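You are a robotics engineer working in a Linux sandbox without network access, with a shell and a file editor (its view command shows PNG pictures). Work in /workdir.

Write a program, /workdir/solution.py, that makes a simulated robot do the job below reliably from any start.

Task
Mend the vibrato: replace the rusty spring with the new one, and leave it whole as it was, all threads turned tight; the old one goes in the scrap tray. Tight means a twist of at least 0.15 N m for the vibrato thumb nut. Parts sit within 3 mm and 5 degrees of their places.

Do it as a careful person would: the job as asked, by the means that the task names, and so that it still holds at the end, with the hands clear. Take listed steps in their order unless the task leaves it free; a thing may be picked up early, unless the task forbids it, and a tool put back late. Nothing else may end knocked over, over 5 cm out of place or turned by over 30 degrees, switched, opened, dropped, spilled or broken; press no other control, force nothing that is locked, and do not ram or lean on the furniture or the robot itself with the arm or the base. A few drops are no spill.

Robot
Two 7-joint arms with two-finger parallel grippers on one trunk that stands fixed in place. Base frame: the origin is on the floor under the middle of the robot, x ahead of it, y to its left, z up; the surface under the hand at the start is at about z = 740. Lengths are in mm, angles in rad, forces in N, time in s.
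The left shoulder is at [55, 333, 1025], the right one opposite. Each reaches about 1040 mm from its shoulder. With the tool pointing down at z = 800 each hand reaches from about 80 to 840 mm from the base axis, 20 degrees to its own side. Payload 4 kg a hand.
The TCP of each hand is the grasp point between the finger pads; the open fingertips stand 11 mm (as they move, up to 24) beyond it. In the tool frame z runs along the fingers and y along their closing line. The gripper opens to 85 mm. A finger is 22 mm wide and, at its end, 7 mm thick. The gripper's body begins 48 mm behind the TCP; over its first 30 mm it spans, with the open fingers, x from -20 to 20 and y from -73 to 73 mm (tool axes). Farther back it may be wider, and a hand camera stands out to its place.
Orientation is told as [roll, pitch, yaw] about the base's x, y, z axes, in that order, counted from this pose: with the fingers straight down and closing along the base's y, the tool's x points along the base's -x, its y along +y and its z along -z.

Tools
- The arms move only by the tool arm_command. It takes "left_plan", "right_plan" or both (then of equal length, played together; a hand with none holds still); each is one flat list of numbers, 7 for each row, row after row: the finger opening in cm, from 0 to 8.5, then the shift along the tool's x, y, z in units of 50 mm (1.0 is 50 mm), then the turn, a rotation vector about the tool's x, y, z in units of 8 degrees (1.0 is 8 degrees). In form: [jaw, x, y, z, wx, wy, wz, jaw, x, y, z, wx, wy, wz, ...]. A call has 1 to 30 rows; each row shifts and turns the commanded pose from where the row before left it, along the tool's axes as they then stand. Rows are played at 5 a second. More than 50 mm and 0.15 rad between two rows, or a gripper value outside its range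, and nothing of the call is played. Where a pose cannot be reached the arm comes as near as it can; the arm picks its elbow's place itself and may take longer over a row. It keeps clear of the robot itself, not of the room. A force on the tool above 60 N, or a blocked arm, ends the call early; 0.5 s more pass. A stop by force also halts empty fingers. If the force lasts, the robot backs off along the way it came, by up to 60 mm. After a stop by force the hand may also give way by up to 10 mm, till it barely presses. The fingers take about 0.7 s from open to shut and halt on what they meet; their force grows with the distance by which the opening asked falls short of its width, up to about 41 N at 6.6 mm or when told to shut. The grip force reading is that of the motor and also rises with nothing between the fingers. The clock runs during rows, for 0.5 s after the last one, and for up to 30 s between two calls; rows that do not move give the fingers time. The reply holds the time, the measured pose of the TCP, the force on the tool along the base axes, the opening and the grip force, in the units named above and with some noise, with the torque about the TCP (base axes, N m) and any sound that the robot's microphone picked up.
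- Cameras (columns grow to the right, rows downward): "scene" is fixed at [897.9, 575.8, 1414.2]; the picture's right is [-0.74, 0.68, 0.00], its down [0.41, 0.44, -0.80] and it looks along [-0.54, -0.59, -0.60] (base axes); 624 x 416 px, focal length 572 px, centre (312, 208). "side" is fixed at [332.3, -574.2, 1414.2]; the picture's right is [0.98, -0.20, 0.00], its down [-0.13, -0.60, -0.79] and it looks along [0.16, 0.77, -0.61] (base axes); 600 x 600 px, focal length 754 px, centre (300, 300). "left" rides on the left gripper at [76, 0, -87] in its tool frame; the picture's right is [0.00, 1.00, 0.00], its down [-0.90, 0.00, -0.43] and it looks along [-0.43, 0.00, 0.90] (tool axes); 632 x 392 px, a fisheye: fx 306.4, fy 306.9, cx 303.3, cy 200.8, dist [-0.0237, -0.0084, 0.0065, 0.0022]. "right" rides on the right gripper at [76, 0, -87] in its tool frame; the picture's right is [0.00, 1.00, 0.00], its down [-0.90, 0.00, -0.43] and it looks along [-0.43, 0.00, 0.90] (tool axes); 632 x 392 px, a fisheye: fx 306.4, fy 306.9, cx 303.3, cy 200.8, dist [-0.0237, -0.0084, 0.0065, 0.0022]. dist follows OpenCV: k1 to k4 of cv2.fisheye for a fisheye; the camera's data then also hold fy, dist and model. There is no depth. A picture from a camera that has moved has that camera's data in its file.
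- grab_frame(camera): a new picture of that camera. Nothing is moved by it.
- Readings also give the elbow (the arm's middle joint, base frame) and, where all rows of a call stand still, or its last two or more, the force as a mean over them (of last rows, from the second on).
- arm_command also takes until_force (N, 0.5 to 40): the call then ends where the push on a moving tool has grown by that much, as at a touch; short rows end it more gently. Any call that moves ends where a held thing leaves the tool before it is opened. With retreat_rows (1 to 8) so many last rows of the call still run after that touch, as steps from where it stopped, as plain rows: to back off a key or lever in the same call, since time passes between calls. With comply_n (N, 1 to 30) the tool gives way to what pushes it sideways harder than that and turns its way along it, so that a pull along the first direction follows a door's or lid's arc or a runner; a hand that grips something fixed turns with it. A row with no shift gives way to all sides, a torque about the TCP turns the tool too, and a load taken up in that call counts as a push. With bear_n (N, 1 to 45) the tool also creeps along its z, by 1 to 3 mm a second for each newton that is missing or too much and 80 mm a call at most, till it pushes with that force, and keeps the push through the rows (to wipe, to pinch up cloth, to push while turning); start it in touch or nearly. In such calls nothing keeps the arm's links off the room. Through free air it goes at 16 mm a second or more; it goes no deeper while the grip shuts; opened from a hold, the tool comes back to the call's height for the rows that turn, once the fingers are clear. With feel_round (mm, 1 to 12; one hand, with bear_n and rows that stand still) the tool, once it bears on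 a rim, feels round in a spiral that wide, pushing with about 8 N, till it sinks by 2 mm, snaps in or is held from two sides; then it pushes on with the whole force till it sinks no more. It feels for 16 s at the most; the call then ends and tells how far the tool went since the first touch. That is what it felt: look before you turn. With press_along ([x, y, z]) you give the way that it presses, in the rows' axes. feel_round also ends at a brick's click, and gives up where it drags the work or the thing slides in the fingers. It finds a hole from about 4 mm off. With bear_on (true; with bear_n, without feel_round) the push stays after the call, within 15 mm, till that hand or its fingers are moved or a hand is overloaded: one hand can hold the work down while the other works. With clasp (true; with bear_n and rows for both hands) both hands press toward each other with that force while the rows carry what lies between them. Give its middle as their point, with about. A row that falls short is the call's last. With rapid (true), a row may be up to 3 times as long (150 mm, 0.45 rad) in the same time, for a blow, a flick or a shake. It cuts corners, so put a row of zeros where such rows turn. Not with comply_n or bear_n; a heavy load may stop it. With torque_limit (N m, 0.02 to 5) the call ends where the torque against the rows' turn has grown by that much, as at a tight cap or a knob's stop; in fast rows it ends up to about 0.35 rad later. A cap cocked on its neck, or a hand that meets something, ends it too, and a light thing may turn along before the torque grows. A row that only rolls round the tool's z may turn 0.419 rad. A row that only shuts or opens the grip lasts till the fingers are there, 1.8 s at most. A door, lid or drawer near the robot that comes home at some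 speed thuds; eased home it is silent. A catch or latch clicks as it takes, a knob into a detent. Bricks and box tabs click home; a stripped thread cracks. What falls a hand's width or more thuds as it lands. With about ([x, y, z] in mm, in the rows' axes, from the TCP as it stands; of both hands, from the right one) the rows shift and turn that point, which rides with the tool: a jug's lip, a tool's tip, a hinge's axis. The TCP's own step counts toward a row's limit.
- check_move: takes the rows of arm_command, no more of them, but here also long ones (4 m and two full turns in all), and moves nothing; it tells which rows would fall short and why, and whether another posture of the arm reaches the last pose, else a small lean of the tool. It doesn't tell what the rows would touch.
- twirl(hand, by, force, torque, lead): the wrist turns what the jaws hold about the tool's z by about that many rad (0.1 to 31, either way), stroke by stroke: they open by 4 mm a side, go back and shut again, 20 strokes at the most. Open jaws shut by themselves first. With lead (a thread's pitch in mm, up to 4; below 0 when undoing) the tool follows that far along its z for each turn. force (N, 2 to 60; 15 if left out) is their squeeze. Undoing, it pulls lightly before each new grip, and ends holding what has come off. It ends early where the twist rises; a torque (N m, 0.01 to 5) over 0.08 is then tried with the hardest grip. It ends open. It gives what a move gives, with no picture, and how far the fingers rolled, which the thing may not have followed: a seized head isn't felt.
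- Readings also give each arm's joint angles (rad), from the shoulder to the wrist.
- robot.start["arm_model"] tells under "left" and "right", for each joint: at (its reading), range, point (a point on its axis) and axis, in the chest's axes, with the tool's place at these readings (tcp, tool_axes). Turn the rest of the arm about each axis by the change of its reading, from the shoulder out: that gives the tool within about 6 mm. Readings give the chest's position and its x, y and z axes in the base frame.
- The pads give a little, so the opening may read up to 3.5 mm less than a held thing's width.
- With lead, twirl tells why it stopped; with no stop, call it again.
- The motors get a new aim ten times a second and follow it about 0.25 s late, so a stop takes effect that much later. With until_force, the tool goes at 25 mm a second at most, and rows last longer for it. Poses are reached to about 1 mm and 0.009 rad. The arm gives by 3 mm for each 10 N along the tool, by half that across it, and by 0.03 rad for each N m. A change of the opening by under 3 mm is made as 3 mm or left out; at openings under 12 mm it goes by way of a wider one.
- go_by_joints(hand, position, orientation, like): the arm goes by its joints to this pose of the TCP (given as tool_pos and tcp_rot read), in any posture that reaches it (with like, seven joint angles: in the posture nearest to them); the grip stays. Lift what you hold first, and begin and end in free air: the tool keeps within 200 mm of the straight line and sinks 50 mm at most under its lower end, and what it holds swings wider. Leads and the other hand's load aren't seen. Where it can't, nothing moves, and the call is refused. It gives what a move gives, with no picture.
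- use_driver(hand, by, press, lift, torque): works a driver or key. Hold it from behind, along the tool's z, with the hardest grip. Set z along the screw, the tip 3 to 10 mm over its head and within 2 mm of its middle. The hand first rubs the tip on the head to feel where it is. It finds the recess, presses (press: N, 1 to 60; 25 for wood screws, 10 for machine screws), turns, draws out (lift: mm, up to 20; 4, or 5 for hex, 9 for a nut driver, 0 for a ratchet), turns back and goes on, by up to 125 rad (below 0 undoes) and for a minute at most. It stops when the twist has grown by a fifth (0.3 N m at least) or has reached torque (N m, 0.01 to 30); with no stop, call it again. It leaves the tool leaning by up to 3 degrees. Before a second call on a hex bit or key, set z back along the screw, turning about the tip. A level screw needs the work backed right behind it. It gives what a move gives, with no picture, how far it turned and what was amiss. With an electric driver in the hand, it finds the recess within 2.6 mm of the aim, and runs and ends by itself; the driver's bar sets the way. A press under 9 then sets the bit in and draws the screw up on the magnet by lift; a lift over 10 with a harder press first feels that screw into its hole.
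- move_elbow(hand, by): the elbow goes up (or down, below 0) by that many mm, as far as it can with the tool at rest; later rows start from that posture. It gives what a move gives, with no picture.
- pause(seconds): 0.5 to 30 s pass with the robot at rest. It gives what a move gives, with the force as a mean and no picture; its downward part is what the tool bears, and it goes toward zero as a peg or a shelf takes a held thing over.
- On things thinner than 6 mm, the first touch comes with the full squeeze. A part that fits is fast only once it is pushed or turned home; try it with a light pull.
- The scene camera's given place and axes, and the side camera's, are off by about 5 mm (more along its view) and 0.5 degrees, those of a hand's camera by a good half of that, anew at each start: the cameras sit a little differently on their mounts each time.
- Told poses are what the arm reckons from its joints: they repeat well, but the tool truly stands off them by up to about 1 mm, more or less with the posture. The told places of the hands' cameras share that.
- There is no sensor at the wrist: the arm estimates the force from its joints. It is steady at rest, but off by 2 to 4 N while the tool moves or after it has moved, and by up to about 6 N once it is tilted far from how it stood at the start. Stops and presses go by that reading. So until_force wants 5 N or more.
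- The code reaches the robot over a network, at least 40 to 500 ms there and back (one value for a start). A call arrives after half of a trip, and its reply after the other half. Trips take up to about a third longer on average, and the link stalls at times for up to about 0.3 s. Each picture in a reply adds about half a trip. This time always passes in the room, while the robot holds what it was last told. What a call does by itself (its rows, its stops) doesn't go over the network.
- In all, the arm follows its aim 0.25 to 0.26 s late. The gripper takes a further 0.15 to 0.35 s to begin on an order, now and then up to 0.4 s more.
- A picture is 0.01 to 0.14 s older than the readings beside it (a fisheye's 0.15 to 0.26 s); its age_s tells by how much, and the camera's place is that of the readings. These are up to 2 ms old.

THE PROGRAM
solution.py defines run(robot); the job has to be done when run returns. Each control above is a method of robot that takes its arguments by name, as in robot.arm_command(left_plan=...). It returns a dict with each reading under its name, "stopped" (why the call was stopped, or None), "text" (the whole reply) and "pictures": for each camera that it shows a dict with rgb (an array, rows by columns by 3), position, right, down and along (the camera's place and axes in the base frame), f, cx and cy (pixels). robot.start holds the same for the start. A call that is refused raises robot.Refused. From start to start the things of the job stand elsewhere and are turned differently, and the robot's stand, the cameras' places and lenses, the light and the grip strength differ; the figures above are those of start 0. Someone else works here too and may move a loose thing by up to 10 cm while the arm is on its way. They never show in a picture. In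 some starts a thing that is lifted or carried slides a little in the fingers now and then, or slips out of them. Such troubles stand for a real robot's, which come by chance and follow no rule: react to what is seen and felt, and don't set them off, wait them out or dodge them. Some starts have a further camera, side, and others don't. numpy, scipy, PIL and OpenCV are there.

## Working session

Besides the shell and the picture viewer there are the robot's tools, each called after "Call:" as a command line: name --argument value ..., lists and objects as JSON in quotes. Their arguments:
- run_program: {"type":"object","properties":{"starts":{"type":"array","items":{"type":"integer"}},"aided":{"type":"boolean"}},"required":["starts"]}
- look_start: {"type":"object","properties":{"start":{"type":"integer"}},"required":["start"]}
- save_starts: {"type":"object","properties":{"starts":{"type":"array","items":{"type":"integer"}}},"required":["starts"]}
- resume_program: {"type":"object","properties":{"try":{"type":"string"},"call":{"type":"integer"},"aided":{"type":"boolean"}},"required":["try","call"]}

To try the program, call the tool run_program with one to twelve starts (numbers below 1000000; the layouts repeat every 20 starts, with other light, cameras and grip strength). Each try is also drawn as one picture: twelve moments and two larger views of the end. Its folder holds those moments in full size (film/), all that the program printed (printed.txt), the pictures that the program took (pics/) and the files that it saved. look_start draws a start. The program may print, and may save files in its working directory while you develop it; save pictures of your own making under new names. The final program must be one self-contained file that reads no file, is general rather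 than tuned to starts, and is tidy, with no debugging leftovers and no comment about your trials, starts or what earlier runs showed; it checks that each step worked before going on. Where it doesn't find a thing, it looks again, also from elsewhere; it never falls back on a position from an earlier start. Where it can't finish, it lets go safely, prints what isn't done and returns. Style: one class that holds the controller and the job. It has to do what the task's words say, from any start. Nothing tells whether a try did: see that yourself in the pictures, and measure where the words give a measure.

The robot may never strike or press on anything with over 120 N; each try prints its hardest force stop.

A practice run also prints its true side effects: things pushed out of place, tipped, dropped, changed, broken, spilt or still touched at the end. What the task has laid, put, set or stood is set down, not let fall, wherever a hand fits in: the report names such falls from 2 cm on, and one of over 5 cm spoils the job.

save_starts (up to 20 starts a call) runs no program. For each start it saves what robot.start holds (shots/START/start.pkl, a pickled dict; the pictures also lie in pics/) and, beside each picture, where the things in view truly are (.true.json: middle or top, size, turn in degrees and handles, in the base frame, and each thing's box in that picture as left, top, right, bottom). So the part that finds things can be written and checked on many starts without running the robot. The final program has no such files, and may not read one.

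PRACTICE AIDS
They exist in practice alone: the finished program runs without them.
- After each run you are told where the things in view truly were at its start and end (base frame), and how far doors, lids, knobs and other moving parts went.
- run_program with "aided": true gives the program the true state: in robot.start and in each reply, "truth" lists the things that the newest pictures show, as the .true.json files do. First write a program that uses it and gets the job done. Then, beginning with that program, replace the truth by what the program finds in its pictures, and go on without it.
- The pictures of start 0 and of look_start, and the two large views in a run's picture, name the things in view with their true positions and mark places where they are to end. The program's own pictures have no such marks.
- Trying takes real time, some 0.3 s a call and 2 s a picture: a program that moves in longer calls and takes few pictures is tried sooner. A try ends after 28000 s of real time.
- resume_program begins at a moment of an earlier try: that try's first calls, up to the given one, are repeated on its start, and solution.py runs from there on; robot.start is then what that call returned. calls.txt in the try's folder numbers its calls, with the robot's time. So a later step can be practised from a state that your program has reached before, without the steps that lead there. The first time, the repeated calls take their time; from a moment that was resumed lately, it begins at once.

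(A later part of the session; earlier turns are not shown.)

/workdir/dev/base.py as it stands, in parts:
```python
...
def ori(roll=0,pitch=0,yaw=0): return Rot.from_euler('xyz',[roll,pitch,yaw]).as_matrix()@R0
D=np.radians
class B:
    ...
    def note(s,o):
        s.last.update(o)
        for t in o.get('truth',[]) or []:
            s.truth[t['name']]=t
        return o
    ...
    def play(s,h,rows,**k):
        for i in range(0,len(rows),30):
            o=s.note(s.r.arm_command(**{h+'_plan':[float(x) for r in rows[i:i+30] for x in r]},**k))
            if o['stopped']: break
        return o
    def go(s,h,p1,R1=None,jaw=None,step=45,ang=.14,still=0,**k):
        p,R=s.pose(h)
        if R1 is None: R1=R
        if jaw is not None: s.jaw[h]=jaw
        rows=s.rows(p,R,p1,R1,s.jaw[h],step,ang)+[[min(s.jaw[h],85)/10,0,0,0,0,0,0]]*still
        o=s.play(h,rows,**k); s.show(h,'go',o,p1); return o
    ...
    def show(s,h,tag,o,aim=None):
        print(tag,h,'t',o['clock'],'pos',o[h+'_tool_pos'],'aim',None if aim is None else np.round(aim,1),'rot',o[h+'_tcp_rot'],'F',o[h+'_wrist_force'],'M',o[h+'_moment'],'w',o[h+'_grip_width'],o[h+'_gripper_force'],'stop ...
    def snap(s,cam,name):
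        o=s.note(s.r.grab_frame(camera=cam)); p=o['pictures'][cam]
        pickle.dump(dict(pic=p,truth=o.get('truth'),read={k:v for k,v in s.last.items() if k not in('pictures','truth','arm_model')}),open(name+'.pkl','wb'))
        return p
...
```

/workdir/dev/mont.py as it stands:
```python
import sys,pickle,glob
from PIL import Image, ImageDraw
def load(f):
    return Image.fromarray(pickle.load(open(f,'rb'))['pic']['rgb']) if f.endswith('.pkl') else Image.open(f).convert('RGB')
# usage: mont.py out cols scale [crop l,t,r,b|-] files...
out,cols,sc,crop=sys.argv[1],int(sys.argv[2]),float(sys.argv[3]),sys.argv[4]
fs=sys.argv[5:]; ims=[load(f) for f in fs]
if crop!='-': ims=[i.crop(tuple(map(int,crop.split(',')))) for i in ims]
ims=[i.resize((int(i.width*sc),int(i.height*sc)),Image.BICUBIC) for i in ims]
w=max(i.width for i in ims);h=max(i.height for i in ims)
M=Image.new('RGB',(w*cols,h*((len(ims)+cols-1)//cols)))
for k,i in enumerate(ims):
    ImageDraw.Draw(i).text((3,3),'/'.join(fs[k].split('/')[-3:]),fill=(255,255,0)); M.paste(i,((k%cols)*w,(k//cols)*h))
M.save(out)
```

View /tmp/a.png

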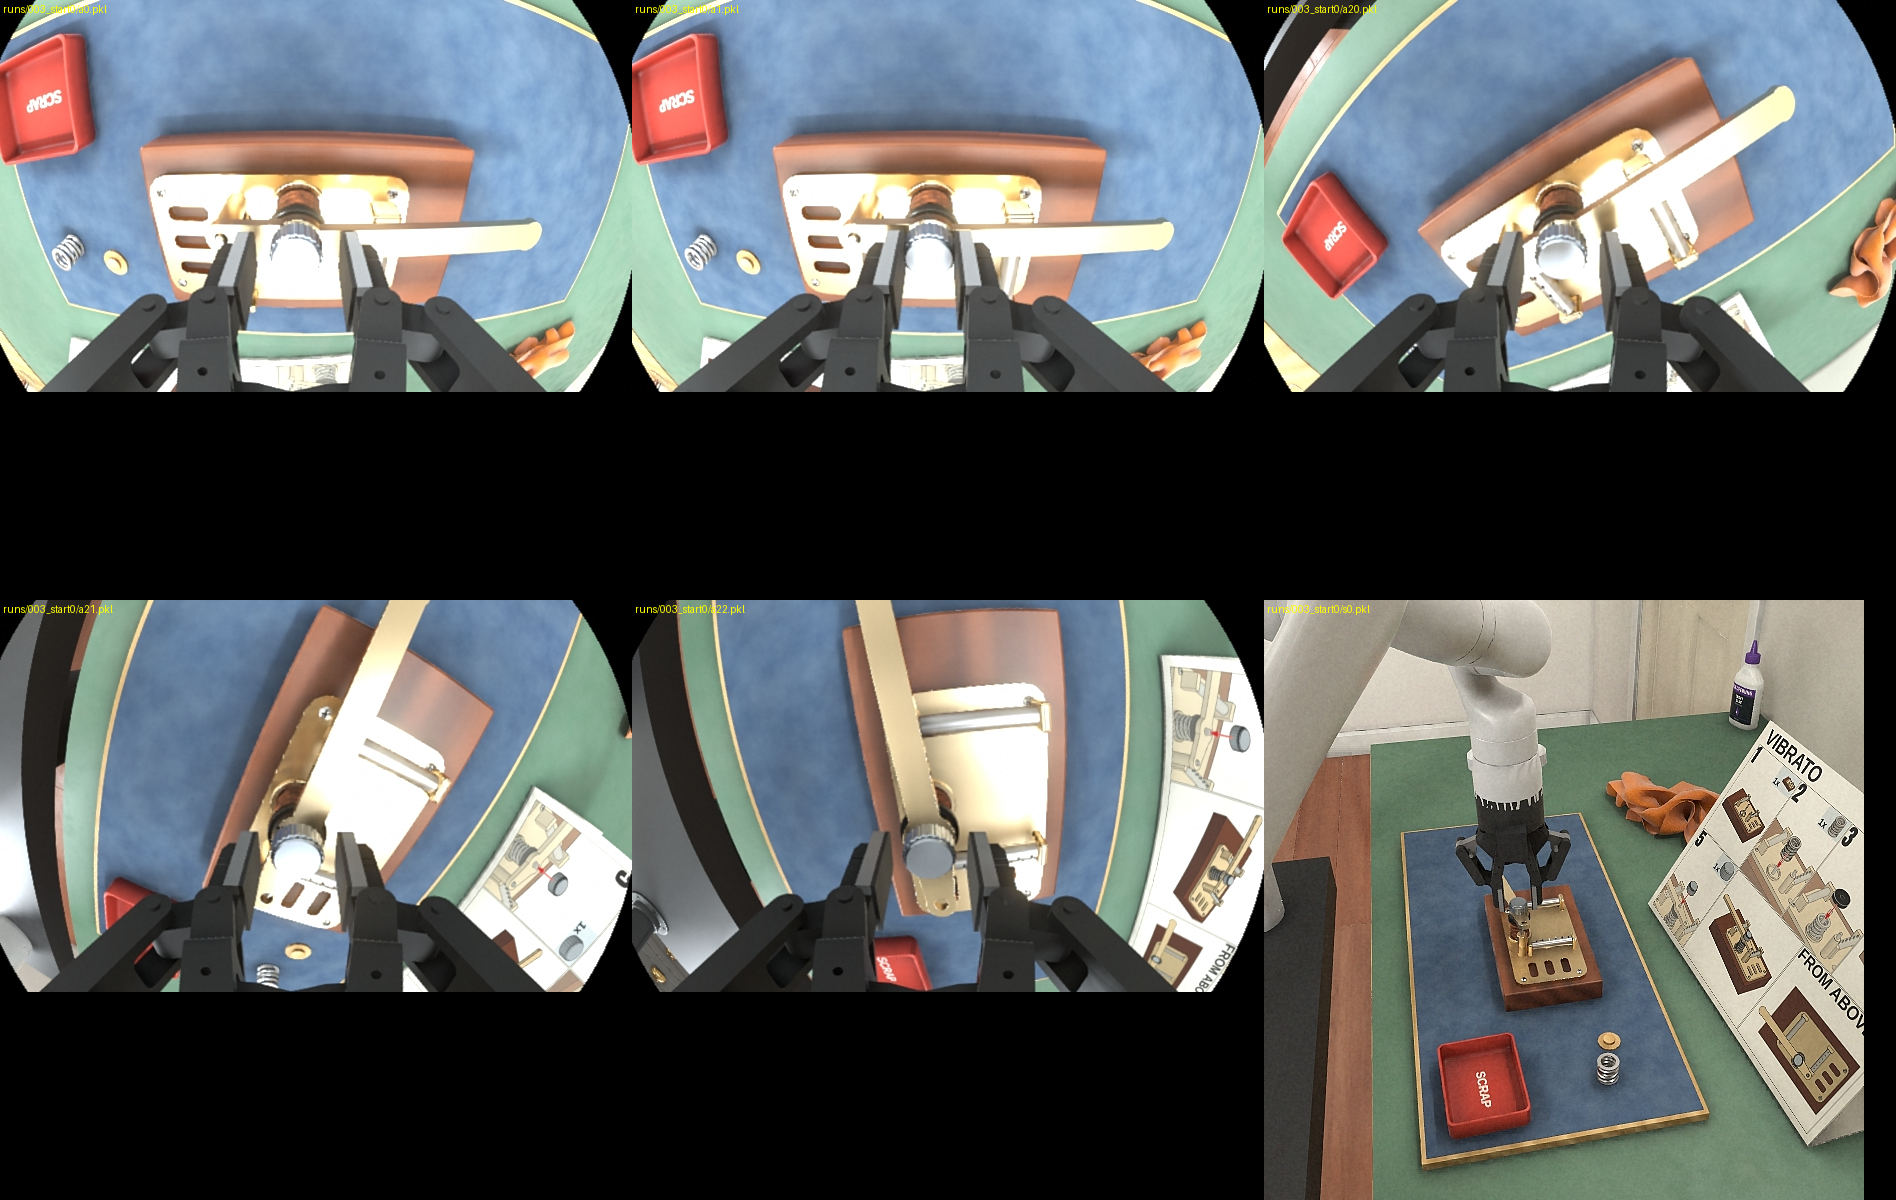

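View /workdir/runs/003_start0/film.png

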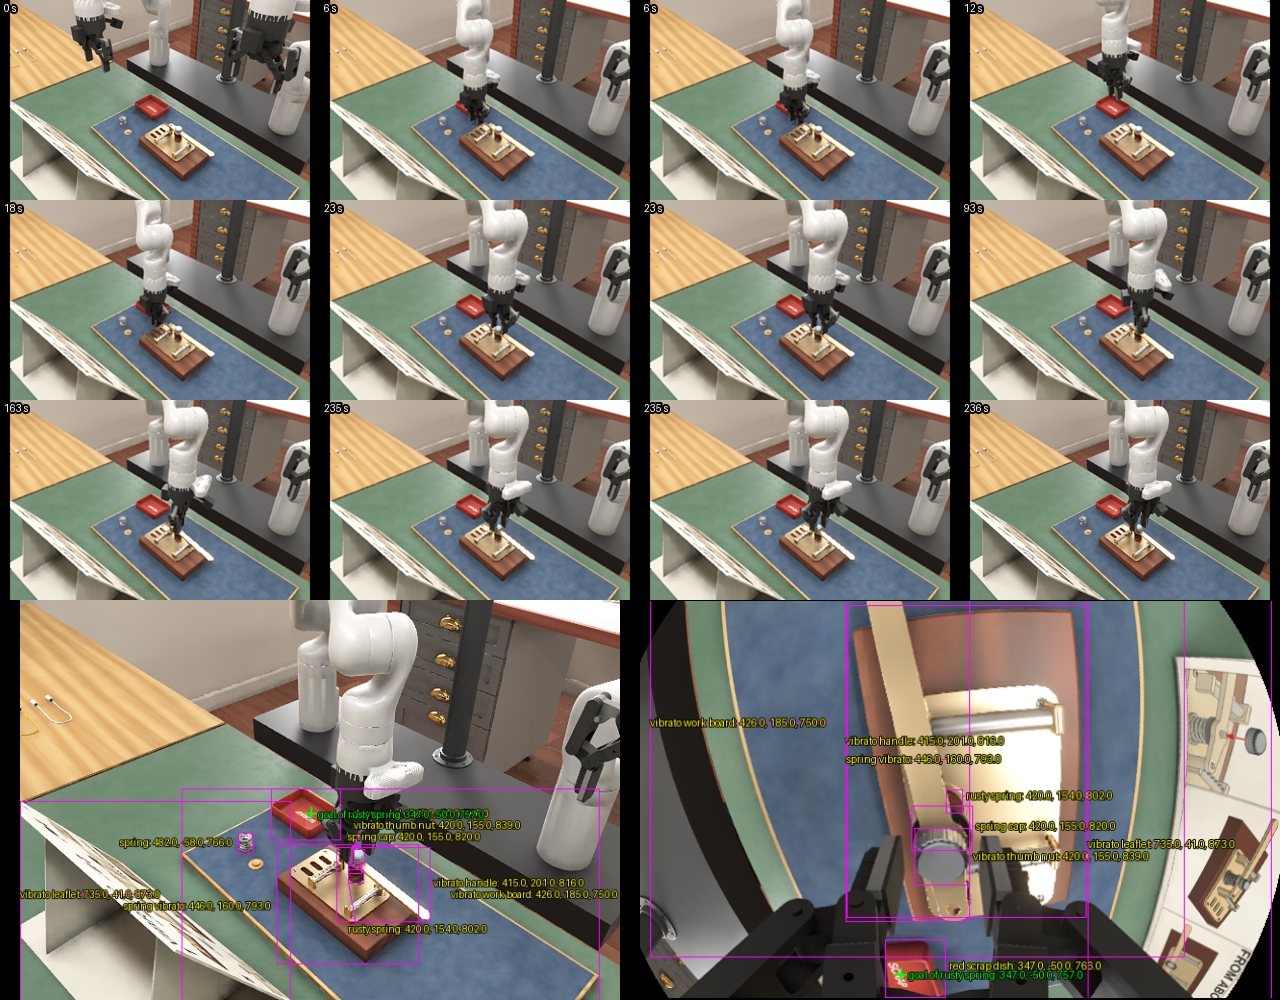

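```bash
cd /workdir; python3 - <<'E'
import pickle
for n in ['a1','a20','a21','a22']:
    d=pickle.load(open(f'runs/003_start0/{n}.pkl','rb'))
    print([ (t['name'],t['centre'],t['yaw'],t['tilt'],t['foot_top_z']) for t in d['truth'] if t['name'] in('vibrato handle','spring cap')])
E
cat > dev/e3.py <<'E'
def run(robot):
    b=B(robot); T=b.truth
    nut=np.array(T['vibrato thumb nut']['centre'])
    h='right'
    b.go(h,[nut[0],nut[1]-200,950],ori())
    def raw(h,row,n=1):
        o=b.play(h,[[8.5]+list(row)]*n); b.show(h,'raw'+str(np.round(row,3)),o)
    for i in range(3): raw(h,[0]*6)
    for i in range(8): raw(h,[0,.3/50,0,0,0,0])
    for i in range(8): raw(h,[0,-.3/50,0,0,0,0])
    for i in range(4): raw(h,[0,0,2/50,0,0,0])
    for i in range(6): raw(h,[0,0,0,.003/D(8),0,0])
    for i in range(3):
        raw(h,[0,0,-1,0,0,0]); raw(h,[0,0,1,0,0,0])
    for i in range(3):
        raw(h,[1,0,0,0,0,0]); raw(h,[-1,0,0,0,0,0])
    for i in range(2):
        raw(h,[0,0,0,0,0,1],5); raw(h,[0,0,0,0,0,-1],5)
    o=b.note(robot.pause(seconds=2)); b.show(h,'pause',o)
    h='left'
    R=Rot.from_euler('x',D(-50)).as_matrix()@ori(0,0,D(90))
    print(R)
    tip=nut+[0,95,-9]
    b.go(h,tip+[0,60,150],ori(0,0,D(90)))
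    b.go(h,tip+[0,60,80],R,jaw=40)
    b.go(h,tip-R[:,2]*40,R)
    o=b.go(h,tip-R[:,2]*12,R,still=2); print(o['text'])
    b.snap('left','l0')
    b.go('right',[nut[0],nut[1],930],ori(),jaw=36)
    b.go('right',[nut[0],nut[1],853],ori(),still=2)
    b.snap('left','l1');b.snap('right','r1');b.snap('scene','s1');b.snap('side','s2')
    for sg in (1,-1):
        print(robot.check_move(right_plan=[3.6,0,0,0,0,0,sg*2]*16)['text'])
E
cat dev/base.py dev/e3.py > solution.py
```

```text
[('spring cap', [420.0, 155.0, 818.0], -90.0, 0, [815.0, 821.0]), ('vibrato handle', [420.0, 203.0, 824.0], -90.0, 0, [821.0, 827.0])]
[('spring cap', [420.0, 155.0, 819.0], -90.0, 5, [815.0, 823.0]), ('vibrato handle', [420.0, 203.0, 821.0], -90.0, 5, [810.0, 831.0])]
[('spring cap', [420.0, 155.0, 820.0], -90.0, 8, [815.0, 825.0]), ('vibrato handle', [420.0, 202.0, 818.0], -89.0, 10, [800.0, 836.0])]
[('spring cap', [420.0, 155.0, 820.0], -88.0, 12, [814.0, 827.0]), ('vibrato handle', [415.0, 201.0, 816.0], -84.0, 13, [792.0, 839.0])]
```

Call:
run_program --starts '[0]' --aided true

```text
start 0: the program ran to its end; ended at 63 s after 60 calls; force stops 0; side effects: none; picture: runs/004_start0/film.png
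truly, at the start (base frame, mm): spring middle [482.0, -58.0, 766.0], turned 78.0 degrees; spring cap middle [420.0, 155.0, 818.0], turned -90.0 degrees; vibrato handle middle [420.0, 203.0, 824.0], turned -90.0 degrees; vibrato thumb nut middle [420.0, 155.0, 833.0], turned -90.0 degrees; rusty spring middle [420.0, 155.0, 802.0], turned -90.0 degrees; scrap tray top [351.0, -50.0, 757.0], turned -90.0 degrees; vibrato leaflet middle [735.0, 41.0, 873.0], turned -84.0 degrees; red scrap dish middle [351.0, -50.0, 766.0], turned -90.0 degrees; spring vibrato middle [446.0, 160.0, 793.0], turned -90.0 degrees; vibrato work board middle [426.0, 185.0, 750.0], turned -90.0 degrees
truly, at the end (base frame, mm): spring middle [482.0, -58.0, 766.0], turned 78.0 degrees; spring cap middle [420.0, 155.0, 818.0], turned -90.0 degrees; vibrato handle middle [420.0, 203.0, 824.0], turned -90.0 degrees; vibrato thumb nut middle [420.0, 155.0, 833.0], turned -90.0 degrees; rusty spring middle [420.0, 155.0, 802.0], turned -90.0 degrees; scrap tray top [351.0, -50.0, 757.0], turned -90.0 degrees; spring vibrato middle [446.0, 160.0, 793.0], turned -90.0 degrees; vibrato work board middle [426.0, 185.0, 750.0], turned -90.0 degrees; red scrap dish middle [351.0, -50.0, 766.0], turned -90.0 degrees; vibrato leaflet middle [735.0, 41.0, 873.0], turned -84.0 degrees; flannel middle [715.0, 483.0, 760.0], its own corners [[710.0, 586.0, 741.0], [649.0, 476.0, 742.0], [720.0, 359.0, 754.0], [785.0, 580.0, 741.0]], 30% lying open
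0.09] w 85.1 0.1 stop None []
raw[ 0  0  0  0  0 -1] right t 45.4 pos [420.3, -44.8, 942.6] aim None rot [-0.014, -0.003, 0.0] F [0.6, 0.8, 0.1] M [-0.07, 0.07, 0.12] w 85.1 0.0 stop None []
pause right t 48.1 pos [420.4, -44.8, 942.2] aim None rot [-0.016, -0.003, -0.001] F [0.4, 0.6, -0.2] M [-0.02, 0.04, 0.13] w 85.1 0.1 stop None []
[[-2.22044605e-16 -1.00000000e+00  0.00000000e+00]
 [-6.42787610e-01  1.42727521e-16 -7.66044443e-01]
 [ 7.66044443e-01 -1.70096036e-16 -6.42787610e-01]]
go left t 51.3 pos [419.6, 310.4, 973.9] aim [420. 310. 974.] rot [0.0, 0.002, 1.571] F [-0.9, 1.4, -0.1] M [-0.08, -0.1, 0.2] w 85.1 0.1 stop None []
go left t 53.4 pos [420.7, 310.0, 903.5] aim [420. 310. 904.] rot [-0.006, 0.876, 1.567] F [1.5, 1.8, -1.1] M [-0.17, 0.04, -0.32] w 39.9 0.0 stop None []
go left t 54.6 pos [419.6, 280.8, 849.7] aim [420.  280.6 849.7] rot [0.007, 0.866, 1.575] F [0.8, 2.2, 0.4] M [-0.02, 0.04, -0.05] w 39.9 0.0 stop None []
go left t 55.9 pos [420.7, 259.3, 831.7] aim [420.  259.2 831.7] rot [-0.005, 0.871, 1.567] F [-1.0, 0.0, -0.8] M [0.04, -0.14, 0.05] w 39.9 0.1 stop None []
clock: 55.9
left_tool_pos: [420.7, 259.3, 831.7]
left_tcp_rot: [-0.005, 0.871, 1.567]
left_wrist_force: [-1.0, 0.0, -0.8]
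left_mean force: [-0.35, 0.06, -1.32]
left_moment: [0.04, -0.14, 0.05]
left_grip_width: 39.9
left_gripper_force: 0.1
left_joint angles: [-1.122, 1.196, -1.141, 2.011, 0.283, 0.679, 1.588]
left_elbow: [221.0, 685.0, 1184.9]
right_tool_pos: [420.3, -44.7, 942.3]
right_tcp_rot: [-0.016, -0.003, -0.001]
right_wrist_force: [0.3, 0.1, -0.1]
right_mean force: [0.18, -0.01, -0.29]
right_moment: [-0.01, 0.07, 0.15]
right_grip_width: 85.1
right_gripper_force: 0.0
right_joint angles: [0.358, 0.508, -0.483, 1.599, 0.271, 1.108, 2.227]
right_elbow: [252.1, -264.9, 1394.0]
left joints allow a turn about the tool's z of: [2.443, -5.934]
chest position: [-0.1, 0.0, 1024.7]
chest axes: [[1.0, 0.0, 0.0], [0.0, 1.0, 0.0], [0.0, 0.0, 1.0]]
go right t 58.7 pos [420.1, 154.5, 929.5] aim [420. 155. 930.] rot [-0.002, 0.001, -0.002] F [0.8, 0.1, -0.3] M [-0.17, 0.1, 0.11] w 36.5 0.0 stop None []
go right t 61.0 pos [419.0, 155.6, 854.1] aim [420. 155. 853.] rot [-0.002, 0.001, 0.0] F [-0.6, 0.6, -0.6] M [-0.22, -0.23, 0.19] w 36.5 0.1 stop None []
every row is in reach
right hand would fall short: row 6, 7, 8, 9, 10, 11, 12, 13, 14, 15, 16 (row 6: joint 7 at its end (1 is at the shoulder); short by 0.0 mm and 0.14 rad; another posture of the arm reaches the last pose)
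```

```bash
cd /workdir; d=$(ls -d runs/* | tail -1); cut -c1-400 $d/printed.txt | sed 's/ aim None//; s/ stop None \[\]//'; python3 dev/mont.py /tmp/a.png 3 1 - $d/*.pkl
```

```text
go right t 1.4 pos [419.9, -45.0, 950.8] aim [420. -45. 950.] rot [-0.003, -0.004, -0.002] F [-0.7, 0.6, 0.1] M [-0.14, -0.17, 0.06] w 85.1 0.1
raw[0 0 0 0 0 0] right t 2.3 pos [420.5, -44.9, 950.5] rot [-0.002, 0.0, 0.0] F [-0.1, 0.6, 0.1] M [-0.12, -0.05, 0.02] w 85.1 0.1
raw[0 0 0 0 0 0] right t 3.2 pos [420.5, -44.9, 950.6] rot [-0.002, 0.0, 0.0] F [-0.1, 0.3, 0.0] M [-0.09, -0.06, 0.02] w 85.1 0.0
raw[0 0 0 0 0 0] right t 4.1 pos [420.5, -44.9, 950.6] rot [-0.002, 0.0, 0.0] F [-0.3, 0.5, -0.1] M [-0.1, -0.09, 0.03] w 85.1 0.0
raw[0.    0.006 0.    0.    0.    0.   ] right t 5.0 pos [420.5, -44.9, 950.6] rot [-0.002, 0.0, 0.0] F [-0.1, 0.2, -0.1] M [-0.07, -0.06, 0.02] w 85.1 0.1
raw[0.    0.006 0.    0.    0.    0.   ] right t 5.9 pos [419.6, -44.1, 950.6] rot [-0.002, 0.0, 0.0] F [-0.4, 0.5, -0.3] M [-0.08, -0.13, 0.01] w 85.1 0.1
raw[0.    0.006 0.    0.    0.    0.   ] right t 6.8 pos [419.7, -44.2, 950.7] rot [-0.002, 0.0, 0.0] F [-0.5, 0.0, -0.3] M [-0.01, -0.14, 0.01] w 85.1 0.1
raw[0.    0.006 0.    0.    0.    0.   ] right t 7.7 pos [420.4, -43.3, 950.5] rot [-0.002, 0.0, 0.0] F [0.5, 0.3, -0.1] M [-0.07, -0.02, 0.0] w 85.1 0.2
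raw[0.    0.006 0.    0.    0.    0.   ] right t 8.6 pos [420.4, -43.4, 950.6] rot [-0.002, 0.0, 0.0] F [0.6, 0.3, 0.3] M [-0.08, 0.0, 0.0] w 85.1 0.1
raw[0.    0.006 0.    0.    0.    0.   ] right t 9.5 pos [420.4, -43.3, 950.6] rot [-0.002, 0.0, 0.0] F [0.7, 0.2, 0.2] M [-0.06, 0.01, 0.0] w 85.1 0.0
raw[0.    0.006 0.    0.    0.    0.   ] right t 10.4 pos [419.5, -42.7, 950.6] rot [-0.002, 0.0, 0.0] F [0.1, 0.5, 0.0] M [-0.09, -0.08, 0.03] w 85.1 0.0
raw[0.    0.006 0.    0.    0.    0.   ] right t 11.3 pos [420.5, -42.1, 950.7] rot [-0.002, 0.0, 0.0] F [0.7, 1.5, 0.2] M [-0.27, -0.01, 0.07] w 85.1 0.0
raw[ 0.    -0.006  0.     0.     0.     0.   ] right t 12.2 pos [420.4, -42.2, 950.7] rot [-0.002, 0.0, 0.0] F [0.7, 1.6, 0.2] M [-0.27, -0.01, 0.07] w 85.1 0.0
raw[ 0.    -0.006  0.     0.     0.     0.   ] right t 13.1 pos [420.2, -43.1, 950.5] rot [-0.002, 0.0, -0.002] F [0.0, 0.7, 0.2] M [-0.18, -0.03, 0.04] w 85.1 0.0
raw[ 0.    -0.006  0.     0.     0.     0.   ] right t 14.0 pos [420.1, -42.7, 950.3] rot [-0.002, 0.0, 0.0] F [0.2, -0.1, 0.0] M [-0.08, 0.02, 0.03] w 85.1 0.1
raw[ 0.    -0.006  0.     0.     0.     0.   ] right t 14.9 pos [420.1, -42.7, 950.3] rot [-0.002, 0.0, 0.0] F [0.1, -0.1, -0.1] M [-0.08, 0.0, 0.03] w 85.1 0.1
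raw[ 0.    -0.006  0.     0.     0.     0.   ] right t 15.8 pos [420.5, -44.1, 950.8] rot [-0.002, 0.0, 0.0] F [-0.2, -0.2, 0.9] M [-0.03, 0.04, 0.01] w 85.1 0.1
raw[ 0.    -0.006  0.     0.     0.     0.   ] right t 16.7 pos [420.5, -44.0, 950.8] rot [-0.002, 0.0, 0.0] F [-0.1, -0.2, 0.7] M [-0.04, 0.05, 0.01] w 85.1 0.1
raw[ 0.    -0.006  0.     0.     0.     0.   ] right t 17.6 pos [420.5, -44.0, 950.7] rot [-0.002, 0.0, 0.0] F [0.0, -0.1, 0.7] M [-0.05, 0.06, 0.0] w 85.1 0.0
raw[ 0.    -0.006  0.     0.     0.     0.   ] right t 18.5 pos [420.5, -44.0, 950.8] rot [-0.002, 0.0, 0.0] F [0.2, 0.0, 0.8] M [-0.07, 0.09, 0.01] w 85.1 0.2
raw[0.   0.   0.04 0.   0.   0.  ] right t 19.4 pos [420.1, -44.1, 948.3] rot [-0.002, 0.0, 0.0] F [0.7, 1.1, 0.5] M [-0.27, 0.18, 0.19] w 85.1 0.0
raw[0.   0.   0.04 0.   0.   0.  ] right t 20.3 pos [420.2, -44.2, 946.3] rot [-0.002, 0.0, 0.0] F [0.4, 0.1, 0.1] M [-0.05, 0.06, 0.18] w 85.1 0.1
raw[0.   0.   0.04 0.   0.   0.  ] right t 21.2 pos [420.1, -44.2, 944.2] rot [-0.002, 0.0, 0.0] F [-0.7, 0.5, 0.9] M [-0.11, -0.13, 0.2] w 85.1 0.1
raw[0.   0.   0.04 0.   0.   0.  ] right t 22.2 pos [420.1, -44.2, 942.4] rot [-0.002, 0.0, 0.0] F [-0.7, -0.7, 0.7] M [0.01, -0.18, 0.26] w 85.1 0.0
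raw[0.    0.    0.    0.021 0.    0.   ] right t 23.1 pos [420.1, -44.2, 942.5] rot [-0.002, 0.0, 0.0] F [-0.8, -0.5, 0.7] M [-0.01, -0.2, 0.25] w 85.1 0.1
raw[0.    0.    0.    0.021 0.    0.   ] right t 24.0 pos [420.1, -44.2, 942.5] rot [-0.002, 0.0, 0.0] F [-0.7, -0.4, 0.9] M [-0.02, -0.18, 0.25] w 85.1 0.0
raw[0.    0.    0.    0.021 0.    0.   ] right t 24.9 pos [420.1, -44.2, 942.5] rot [-0.002, 0.0, 0.0] F [-0.6, -0.6, 0.5] M [0.0, -0.16, 0.25] w 85.1 0.0
raw[0.    0.    0.    0.021 0.    0.   ] right t 25.8 pos [420.1, -44.7, 942.4] rot [-0.014, 0.0, 0.0] F [0.1, 0.3, -0.5] M [-0.21, 0.01, 0.19] w 85.1 0.1
raw[0.    0.    0.    0.021 0.    0.   ] right t 26.7 pos [420.1, -44.7, 942.4] rot [-0.014, 0.0, 0.0] F [0.1, 0.2, -0.2] M [-0.19, 0.02, 0.18] w 85.1 0.1
raw[0.    0.    0.    0.021 0.    0.   ] right t 27.6 pos [420.1, -44.7, 942.4] rot [-0.014, 0.0, 0.0] F [-0.1, 0.1, -0.1] M [-0.19, -0.02, 0.19] w 85.1 0.1
raw[ 0  0 -1  0  0  0] right t 28.5 pos [420.4, -43.6, 992.7] rot [-0.012, -0.002, 0.0] F [0.7, 0.3, -0.2] M [-0.16, 0.11, -0.04] w 85.1 0.1
raw[0 0 1 0 0 0] right t 29.4 pos [419.6, -44.7, 942.6] rot [-0.014, 0.0, 0.0] F [-1.1, 1.6, -0.3] M [-0.28, -0.23, 0.08] w 85.1 0.0
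raw[ 0  0 -1  0  0  0] right t 30.4 pos [420.1, -44.0, 992.6] rot [-0.012, -0.002, -0.002] F [0.3, 1.1, 0.8] M [-0.24, 0.12, 0.1] w 85.1 0.1
raw[0 0 1 0 0 0] right t 31.3 pos [419.9, -44.1, 942.7] rot [-0.014, 0.0, 0.0] F [-1.5, 1.0, 1.1] M [-0.15, -0.32, 0.06] w 85.1 0.0
raw[ 0  0 -1  0  0  0] right t 32.4 pos [420.4, -43.6, 992.8] rot [-0.012, -0.002, 0.0] F [-0.6, 1.0, 0.6] M [-0.36, -0.01, 0.11] w 85.1 0.0
raw[0 0 1 0 0 0] right t 33.2 pos [420.1, -44.5, 942.7] rot [-0.014, 0.0, 0.0] F [0.5, 1.3, 0.3] M [-0.41, 0.06, 0.11] w 85.1 0.6
raw[1 0 0 0 0 0] right t 34.2 pos [369.9, -45.3, 942.4] rot [-0.014, -0.005, -0.002] F [-0.2, 0.3, -0.5] M [0.07, -0.05, -0.01] w 85.1 0.0
raw[-1  0  0  0  0  0] right t 35.0 pos [419.9, -44.7, 942.6] rot [-0.014, 0.003, 0.0] F [-1.4, 1.1, 0.7] M [-0.28, -0.15, 0.03] w 85.1 0.1
raw[1 0 0 0 0 0] right t 36.0 pos [369.9, -44.7, 942.1] rot [-0.014, -0.003, -0.001] F [-0.5, 1.3, -0.8] M [-0.33, -0.02, 0.1] w 85.1 0.1
raw[-1  0  0  0  0  0] right t 36.8 pos [419.7, -44.7, 942.1] rot [-0.014, 0.004, 0.0] F [1.1, 1.5, -0.4] M [-0.48, 0.02, 0.1] w 85.1 0.0
raw[1 0 0 0 0 0] right t 37.7 pos [370.2, -45.1, 942.7] rot [-0.014, -0.005, 0.0] F [0.7, -0.3, -0.8] M [0.01, 0.04, 0.02] w 85.1 0.0
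raw[-1  0  0  0  0  0] right t 38.6 pos [420.0, -44.5, 941.9] rot [-0.014, 0.004, 0.0] F [-0.1, -0.1, -0.3] M [-0.12, -0.13, -0.06] w 85.1 0.1
raw[0 0 0 0 0 1] right t 40.3 pos [420.3, -44.4, 942.4] rot [-0.01, -0.008, -0.701] F [0.2, 0.9, 0.0] M [-0.25, 0.01, 0.09] w 85.1 0.2
raw[ 0  0  0  0  0 -1] right t 42.0 pos [419.9, -44.4, 942.4] rot [-0.014, -0.002, -0.002] F [0.2, 1.0, 0.0] M [-0.37, 0.01, 0.06] w 85.1 0.0
raw[0 0 0 0 0 1] right t 43.7 pos [420.2, -44.3, 942.8] rot [-0.012, -0.012, -0.703] F [-0.1, 1.2, -0.2] M [-0.21, 0.0, 0.09] w 85.1 0.1
raw[ 0  0  0  0  0 -1] right t 45.4 pos [420.3, -44.8, 942.6] rot [-0.014, -0.003, 0.0] F [0.6, 0.8, 0.1] M [-0.07, 0.07, 0.12] w 85.1 0.0
pause right t 48.1 pos [420.4, -44.8, 942.2] rot [-0.016, -0.003, -0.001] F [0.4, 0.6, -0.2] M [-0.02, 0.04, 0.13] w 85.1 0.1
[[-2.22044605e-16 -1.00000000e+00  0.00000000e+00]
 [-6.42787610e-01  1.42727521e-16 -7.66044443e-01]
 [ 7.66044443e-01 -1.70096036e-16 -6.42787610e-01]]
go left t 51.3 pos [419.6, 310.4, 973.9] aim [420. 310. 974.] rot [0.0, 0.002, 1.571] F [-0.9, 1.4, -0.1] M [-0.08, -0.1, 0.2] w 85.1 0.1
go left t 53.4 pos [420.7, 310.0, 903.5] aim [420. 310. 904.] rot [-0.006, 0.876, 1.567] F [1.5, 1.8, -1.1] M [-0.17, 0.04, -0.32] w 39.9 0.0
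go left t 54.6 pos [419.6, 280.8, 849.7] aim [420.  280.6 849.7] rot [0.007, 0.866, 1.575] F [0.8, 2.2, 0.4] M [-0.02, 0.04, -0.05] w 39.9 0.0
go left t 55.9 pos [420.7, 259.3, 831.7] aim [420.  259.2 831.7] rot [-0.005, 0.871, 1.567] F [-1.0, 0.0, -0.8] M [0.04, -0.14, 0.05] w 39.9 0.1
clock: 55.9
left_tool_pos: [420.7, 259.3, 831.7]
left_tcp_rot: [-0.005, 0.871, 1.567]
left_wrist_force: [-1.0, 0.0, -0.8]
left_mean force: [-0.35, 0.06, -1.32]
left_moment: [0.04, -0.14, 0.05]
left_grip_width: 39.9
left_gripper_force: 0.1
left_joint angles: [-1.122, 1.196, -1.141, 2.011, 0.283, 0.679, 1.588]
left_elbow: [221.0, 685.0, 1184.9]
right_tool_pos: [420.3, -44.7, 942.3]
right_tcp_rot: [-0.016, -0.003, -0.001]
right_wrist_force: [0.3, 0.1, -0.1]
right_mean force: [0.18, -0.01, -0.29]
right_moment: [-0.01, 0.07, 0.15]
right_grip_width: 85.1
right_gripper_force: 0.0
right_joint angles: [0.358, 0.508, -0.483, 1.599, 0.271, 1.108, 2.227]
right_elbow: [252.1, -264.9, 1394.0]
left joints allow a turn about the tool's z of: [2.443, -5.934]
chest position: [-0.1, 0.0, 1024.7]
chest axes: [[1.0, 0.0, 0.0], [0.0, 1.0, 0.0], [0.0, 0.0, 1.0]]
go right t 58.7 pos [420.1, 154.5, 929.5] aim [420. 155. 930.] rot [-0.002, 0.001, -0.002] F [0.8, 0.1, -0.3] M [-0.17, 0.1, 0.11] w 36.5 0.0
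go right t 61.0 pos [419.0, 155.6, 854.1] aim [420. 155. 853.] rot [-0.002, 0.001, 0.0] F [-0.6, 0.6, -0.6] M [-0.22, -0.23, 0.19] w 36.5 0.1
every row is in reach
right hand would fall short: row 6, 7, 8, 9, 10, 11, 12, 13, 14, 15, 16 (row 6: joint 7 at its end (1 is at the shoulder); short by 0.0 mm and 0.14 rad; another posture of the arm reaches the last pose)
```

View /tmp/a.png

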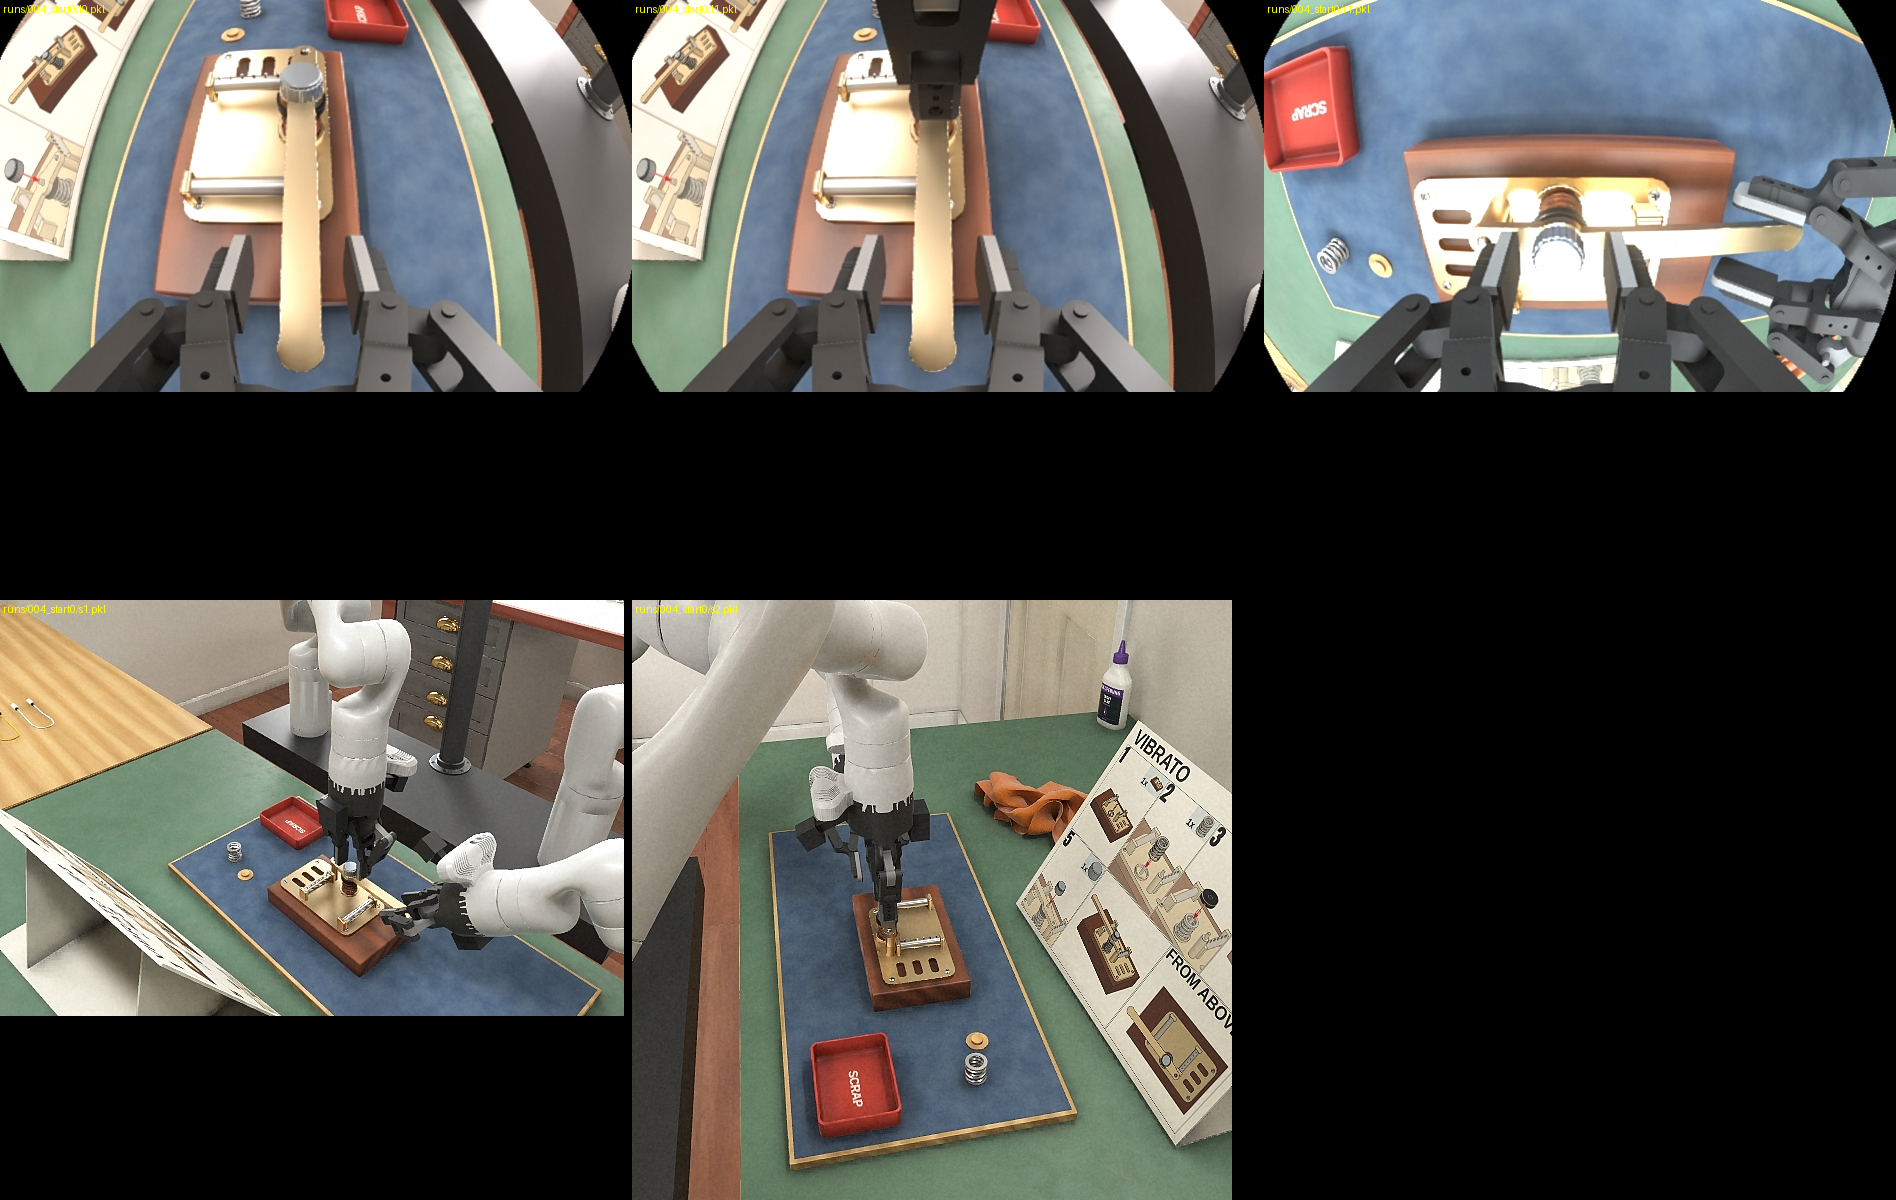

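```bash
cd /workdir; cat > dev/base.py <<'E'
import numpy as np, cv2, pickle, time
from scipy.spatial.transform import Rotation as Rot
R0=np.diag([-1.,1,-1])
def ori(roll=0,pitch=0,yaw=0): return Rot.from_euler('xyz',[roll,pitch,yaw]).as_matrix()@R0
D=np.radians
def Rz(a): return Rot.from_euler('z',a).as_matrix()
def ext(w): return 57.15*np.sqrt(1-(0.656-(85-w)/114.3)**2)-33.1
class B:
    def __init__(s,robot):
        s.r=robot; s.last=dict(robot.start); s.jaw={h:s.last[h+'_grip_width'] for h in('left','right')}; s.n=0; s.truth={}
        s.note(robot.start); s.cmd={h:s.pose(h) for h in('left','right')}
    def note(s,o):
        s.last.update(o)
        for t in o.get('truth',[]) or []:
            s.truth[t['name']]=t
        return o
    def pose(s,h): return np.array(s.last[h+'_tool_pos'],float), ori(*s.last[h+'_tcp_rot'])
    def rows(s,h,p1,R1,step=45,ang=0.14,spin=None):
        p,R=s.cmd[h]; p1=np.array(p1,float)
        d=p1-p
        if spin is not None:
            w=np.array([0,0,-spin]); R1=R@Rot.from_rotvec(w).as_matrix(); ang=ang if np.linalg.norm(d)>10 or ang!=.14 else .4
        else: w=Rot.from_matrix(R.T@R1).as_rotvec()
        n=max(1,int(np.ceil(max(np.linalg.norm(d)/step,np.linalg.norm(w)/ang))))
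        out=[]
        for i in range(n):
            Ri=R@Rot.from_rotvec(w*i/n).as_matrix()
            out.append([min(s.jaw[h],85)/10,*(Ri.T@d/n/50),*(w/n/D(8))])
        s.cmd[h]=(p1,R1)
        return out
    def still(s,h,n=1): return [[min(s.jaw[h],85)/10,0,0,0,0,0,0]]*n
    def play(s,h,rows,**k):
        for i in range(0,len(rows),30):
            o=s.note(s.r.arm_command(**{h+'_plan':[float(x) for r in rows[i:i+30] for x in r]},**k))
            if o['stopped']: break
        return o
    def go(s,h,p1=None,R1=None,jaw=None,step=45,ang=.14,still=0,spin=None,**k):
        p,R=s.cmd[h]
        if R1 is None: R1=R
        if p1 is None: p1=p
        p1=np.array(p1,float)
        if jaw is not None: s.jaw[h]=jaw
        o=s.play(h,s.rows(h,p1,R1,step,ang,spin)+s.still(h,still),**k)
        if o['stopped']:
            if spin is not None: s.cmd[h]=s.pose(h)
            else:
                u=(p1-p)/np.linalg.norm(p1-p); s.cmd[h]=(p+u*((s.pose(h)[0]-p)@u),R1)
        s.show(h,'go',o,p1); return o
    def z(s,h,z,**k): return s.go(h,[*s.cmd[h][0][:2],z],**k)
    def grip(s,h,jaw,n=1):
        s.jaw[h]=jaw; o=s.play(h,s.still(h,n)); s.show(h,'grip',o); return o
    def show(s,h,tag,o,aim=None):
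        print(tag,h[0],'t',o['clock'],o[h+'_tool_pos'],'' if aim is None else np.round(aim,1),o[h+'_tcp_rot'],'F',o[h+'_wrist_force'],'M',o[h+'_moment'],'w',o[h+'_grip_width'],o[h+'_gripper_force'],'q7',o[h+'_joint angles'][6],(o['stopped'] or '')[:90],[(k,v) for k,v in o.items() if not any(k.startswith(a) for a in('left','right','chest','clock','text','stopped','pictures','truth'))])
    def snap(s,cam,name):
        o=s.note(s.r.grab_frame(camera=cam)); p=o['pictures'][cam]
        pickle.dump(dict(pic=p,truth=o.get('truth'),read={k:v for k,v in s.last.items() if k not in('pictures','truth','arm_model')}),open(name+'.pkl','wb'))
        return p
    def tell(s,*names):
        for n in names:
            t=s.truth[n]; print('    TRUTH',n,t['centre'],t['yaw'],t['tilt'],t['foot_top_z'])
    def camgo(s,h,target,dist,R,**k):
        along=R@np.array([-.43,0,.903]); c=np.array(target)-along*dist
        return s.go(h,c-R@np.array([76,0,-87.]),R,**k)
E
cat > dev/e4.py <<'E'
def run(robot):
    b=B(robot); T=b.truth
    S=np.array(T['vibrato thumb nut']['centre'])*[1,1,0]
    P=lambda x,y,z:S+[x,y,z]
    h='right'
    # survey
    b.go('left',P(0,300,1000),ori(0,0,D(90)),jaw=0)
    b.go(h,P(20,0,960),ori(),still=1); b.snap(h,'v0')
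    for i in range(3):
        b.go(h,P(*(Rz(-(i+1)*np.pi/2)@[20,0,0])[:2],960),spin=-np.pi/2,still=1); b.snap(h,f'v{i+1}')
    R=Rot.from_euler('x',D(-65)).as_matrix()@ori(0,0,D(90))
    tcp=P(0,137,821)-R[:,0]*11-R[:,2]*10
    b.go('left',tcp+[0,50,60],R); b.go('left',tcp+[0,30,-10]); b.go('left',tcp+[0,0,-10],still=1); b.snap('left','l0')
    b.go('left',tcp+[0,0,5],step=1.5,until_force=5); b.z('left',b.cmd['left'][0][2]-.5,still=2); b.snap('left','l1'); b.snap('side','s0')
    b.go(h,P(0,0,890),jaw=36); b.z(h,852.5,still=1); b.snap(h,'n0')
    z=852.5
    for i in range(12):
        b.grip(h,17)
        a=D(270); z+=a/2/np.pi
        b.go(h,P(0,0,z),spin=a)
        b.z(h,z+2.5,still=2)
        up=b.pose(h)[0][2]-z
        if i>5: b.snap(h,f'n{i}'); b.tell('vibrato thumb nut','vibrato handle')
        if i>5 and T['vibrato thumb nut']['foot_top_z'][0]>834.5: break
        b.z(h,z); b.grip(h,32); b.go(h,spin=-a)
    b.z(h,890,still=1); b.snap(h,'m0'); b.snap('left','l2'); b.tell('vibrato thumb nut','vibrato handle')
    b.go(h,P(125,-40,890)); b.z(h,790); b.z(h,770,step=2,until_force=5); b.grip(h,40); b.z(h,890,still=1); b.snap(h,'m1');b.tell('vibrato thumb nut')
    b.go(h,P(0,35,890),spin=-D(270),jaw=28,still=1); b.snap(h,'h0')
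    b.z(h,822+ext(14),still=1); b.snap(h,'h1');b.grip(h,0); b.snap(h,'h2')
    b.z(h,866,step=4,still=1); b.snap(h,'h3'); b.snap('left','l3');b.tell('vibrato handle','spring cap')
    b.z(h,880); b.go(h,P(-95,35,880),still=1); b.snap(h,'h4'); b.z(h,790); b.z(h,770,step=2,until_force=5); b.grip(h,28); b.z(h,880,still=1); b.snap(h,'h5'); b.tell('vibrato handle')
    b.go(h,P(0,0,880),jaw=42,still=1); b.snap(h,'c0'); b.z(h,816+ext(28),still=1); b.grip(h,20); b.snap(h,'c1')
    b.z(h,880,step=6,still=1); b.snap(h,'c2'); b.snap('left','l4'); b.tell('spring cap')
    b.go(h,P(130,40,880),still=1); b.snap(h,'c3'); b.z(h,790); b.z(h,770,step=2,until_force=5); b.grip(h,42); b.z(h,880,still=1); b.snap(h,'c4'); b.tell('spring cap')
    b.go(h,P(0,0,880),jaw=38,still=1); b.snap(h,'o0'); b.z(h,798+ext(24),still=1); b.grip(h,16); b.snap(h,'o1')
    b.z(h,885,step=8,still=1); b.snap(h,'o2'); b.snap('left','l5'); b.tell('rusty spring')
    tr=np.array(T['scrap tray']['top'])
    b.go(h,[tr[0],tr[1],885],still=1); b.snap(h,'o3'); b.z(h,800); b.z(h,780,step=2,until_force=5); b.grip(h,36); b.z(h,880,still=1); b.snap(h,'o4'); b.tell('rusty spring')
    b.go(h,P(0,0,880),still=1); b.snap(h,'e0'); b.snap('left','l6'); b.go(h,P(0,76,860),still=1); b.snap(h,'e1'); b.z(h,880)
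E
cat dev/base.py dev/e4.py > solution.py
```

```text
(no output)
```

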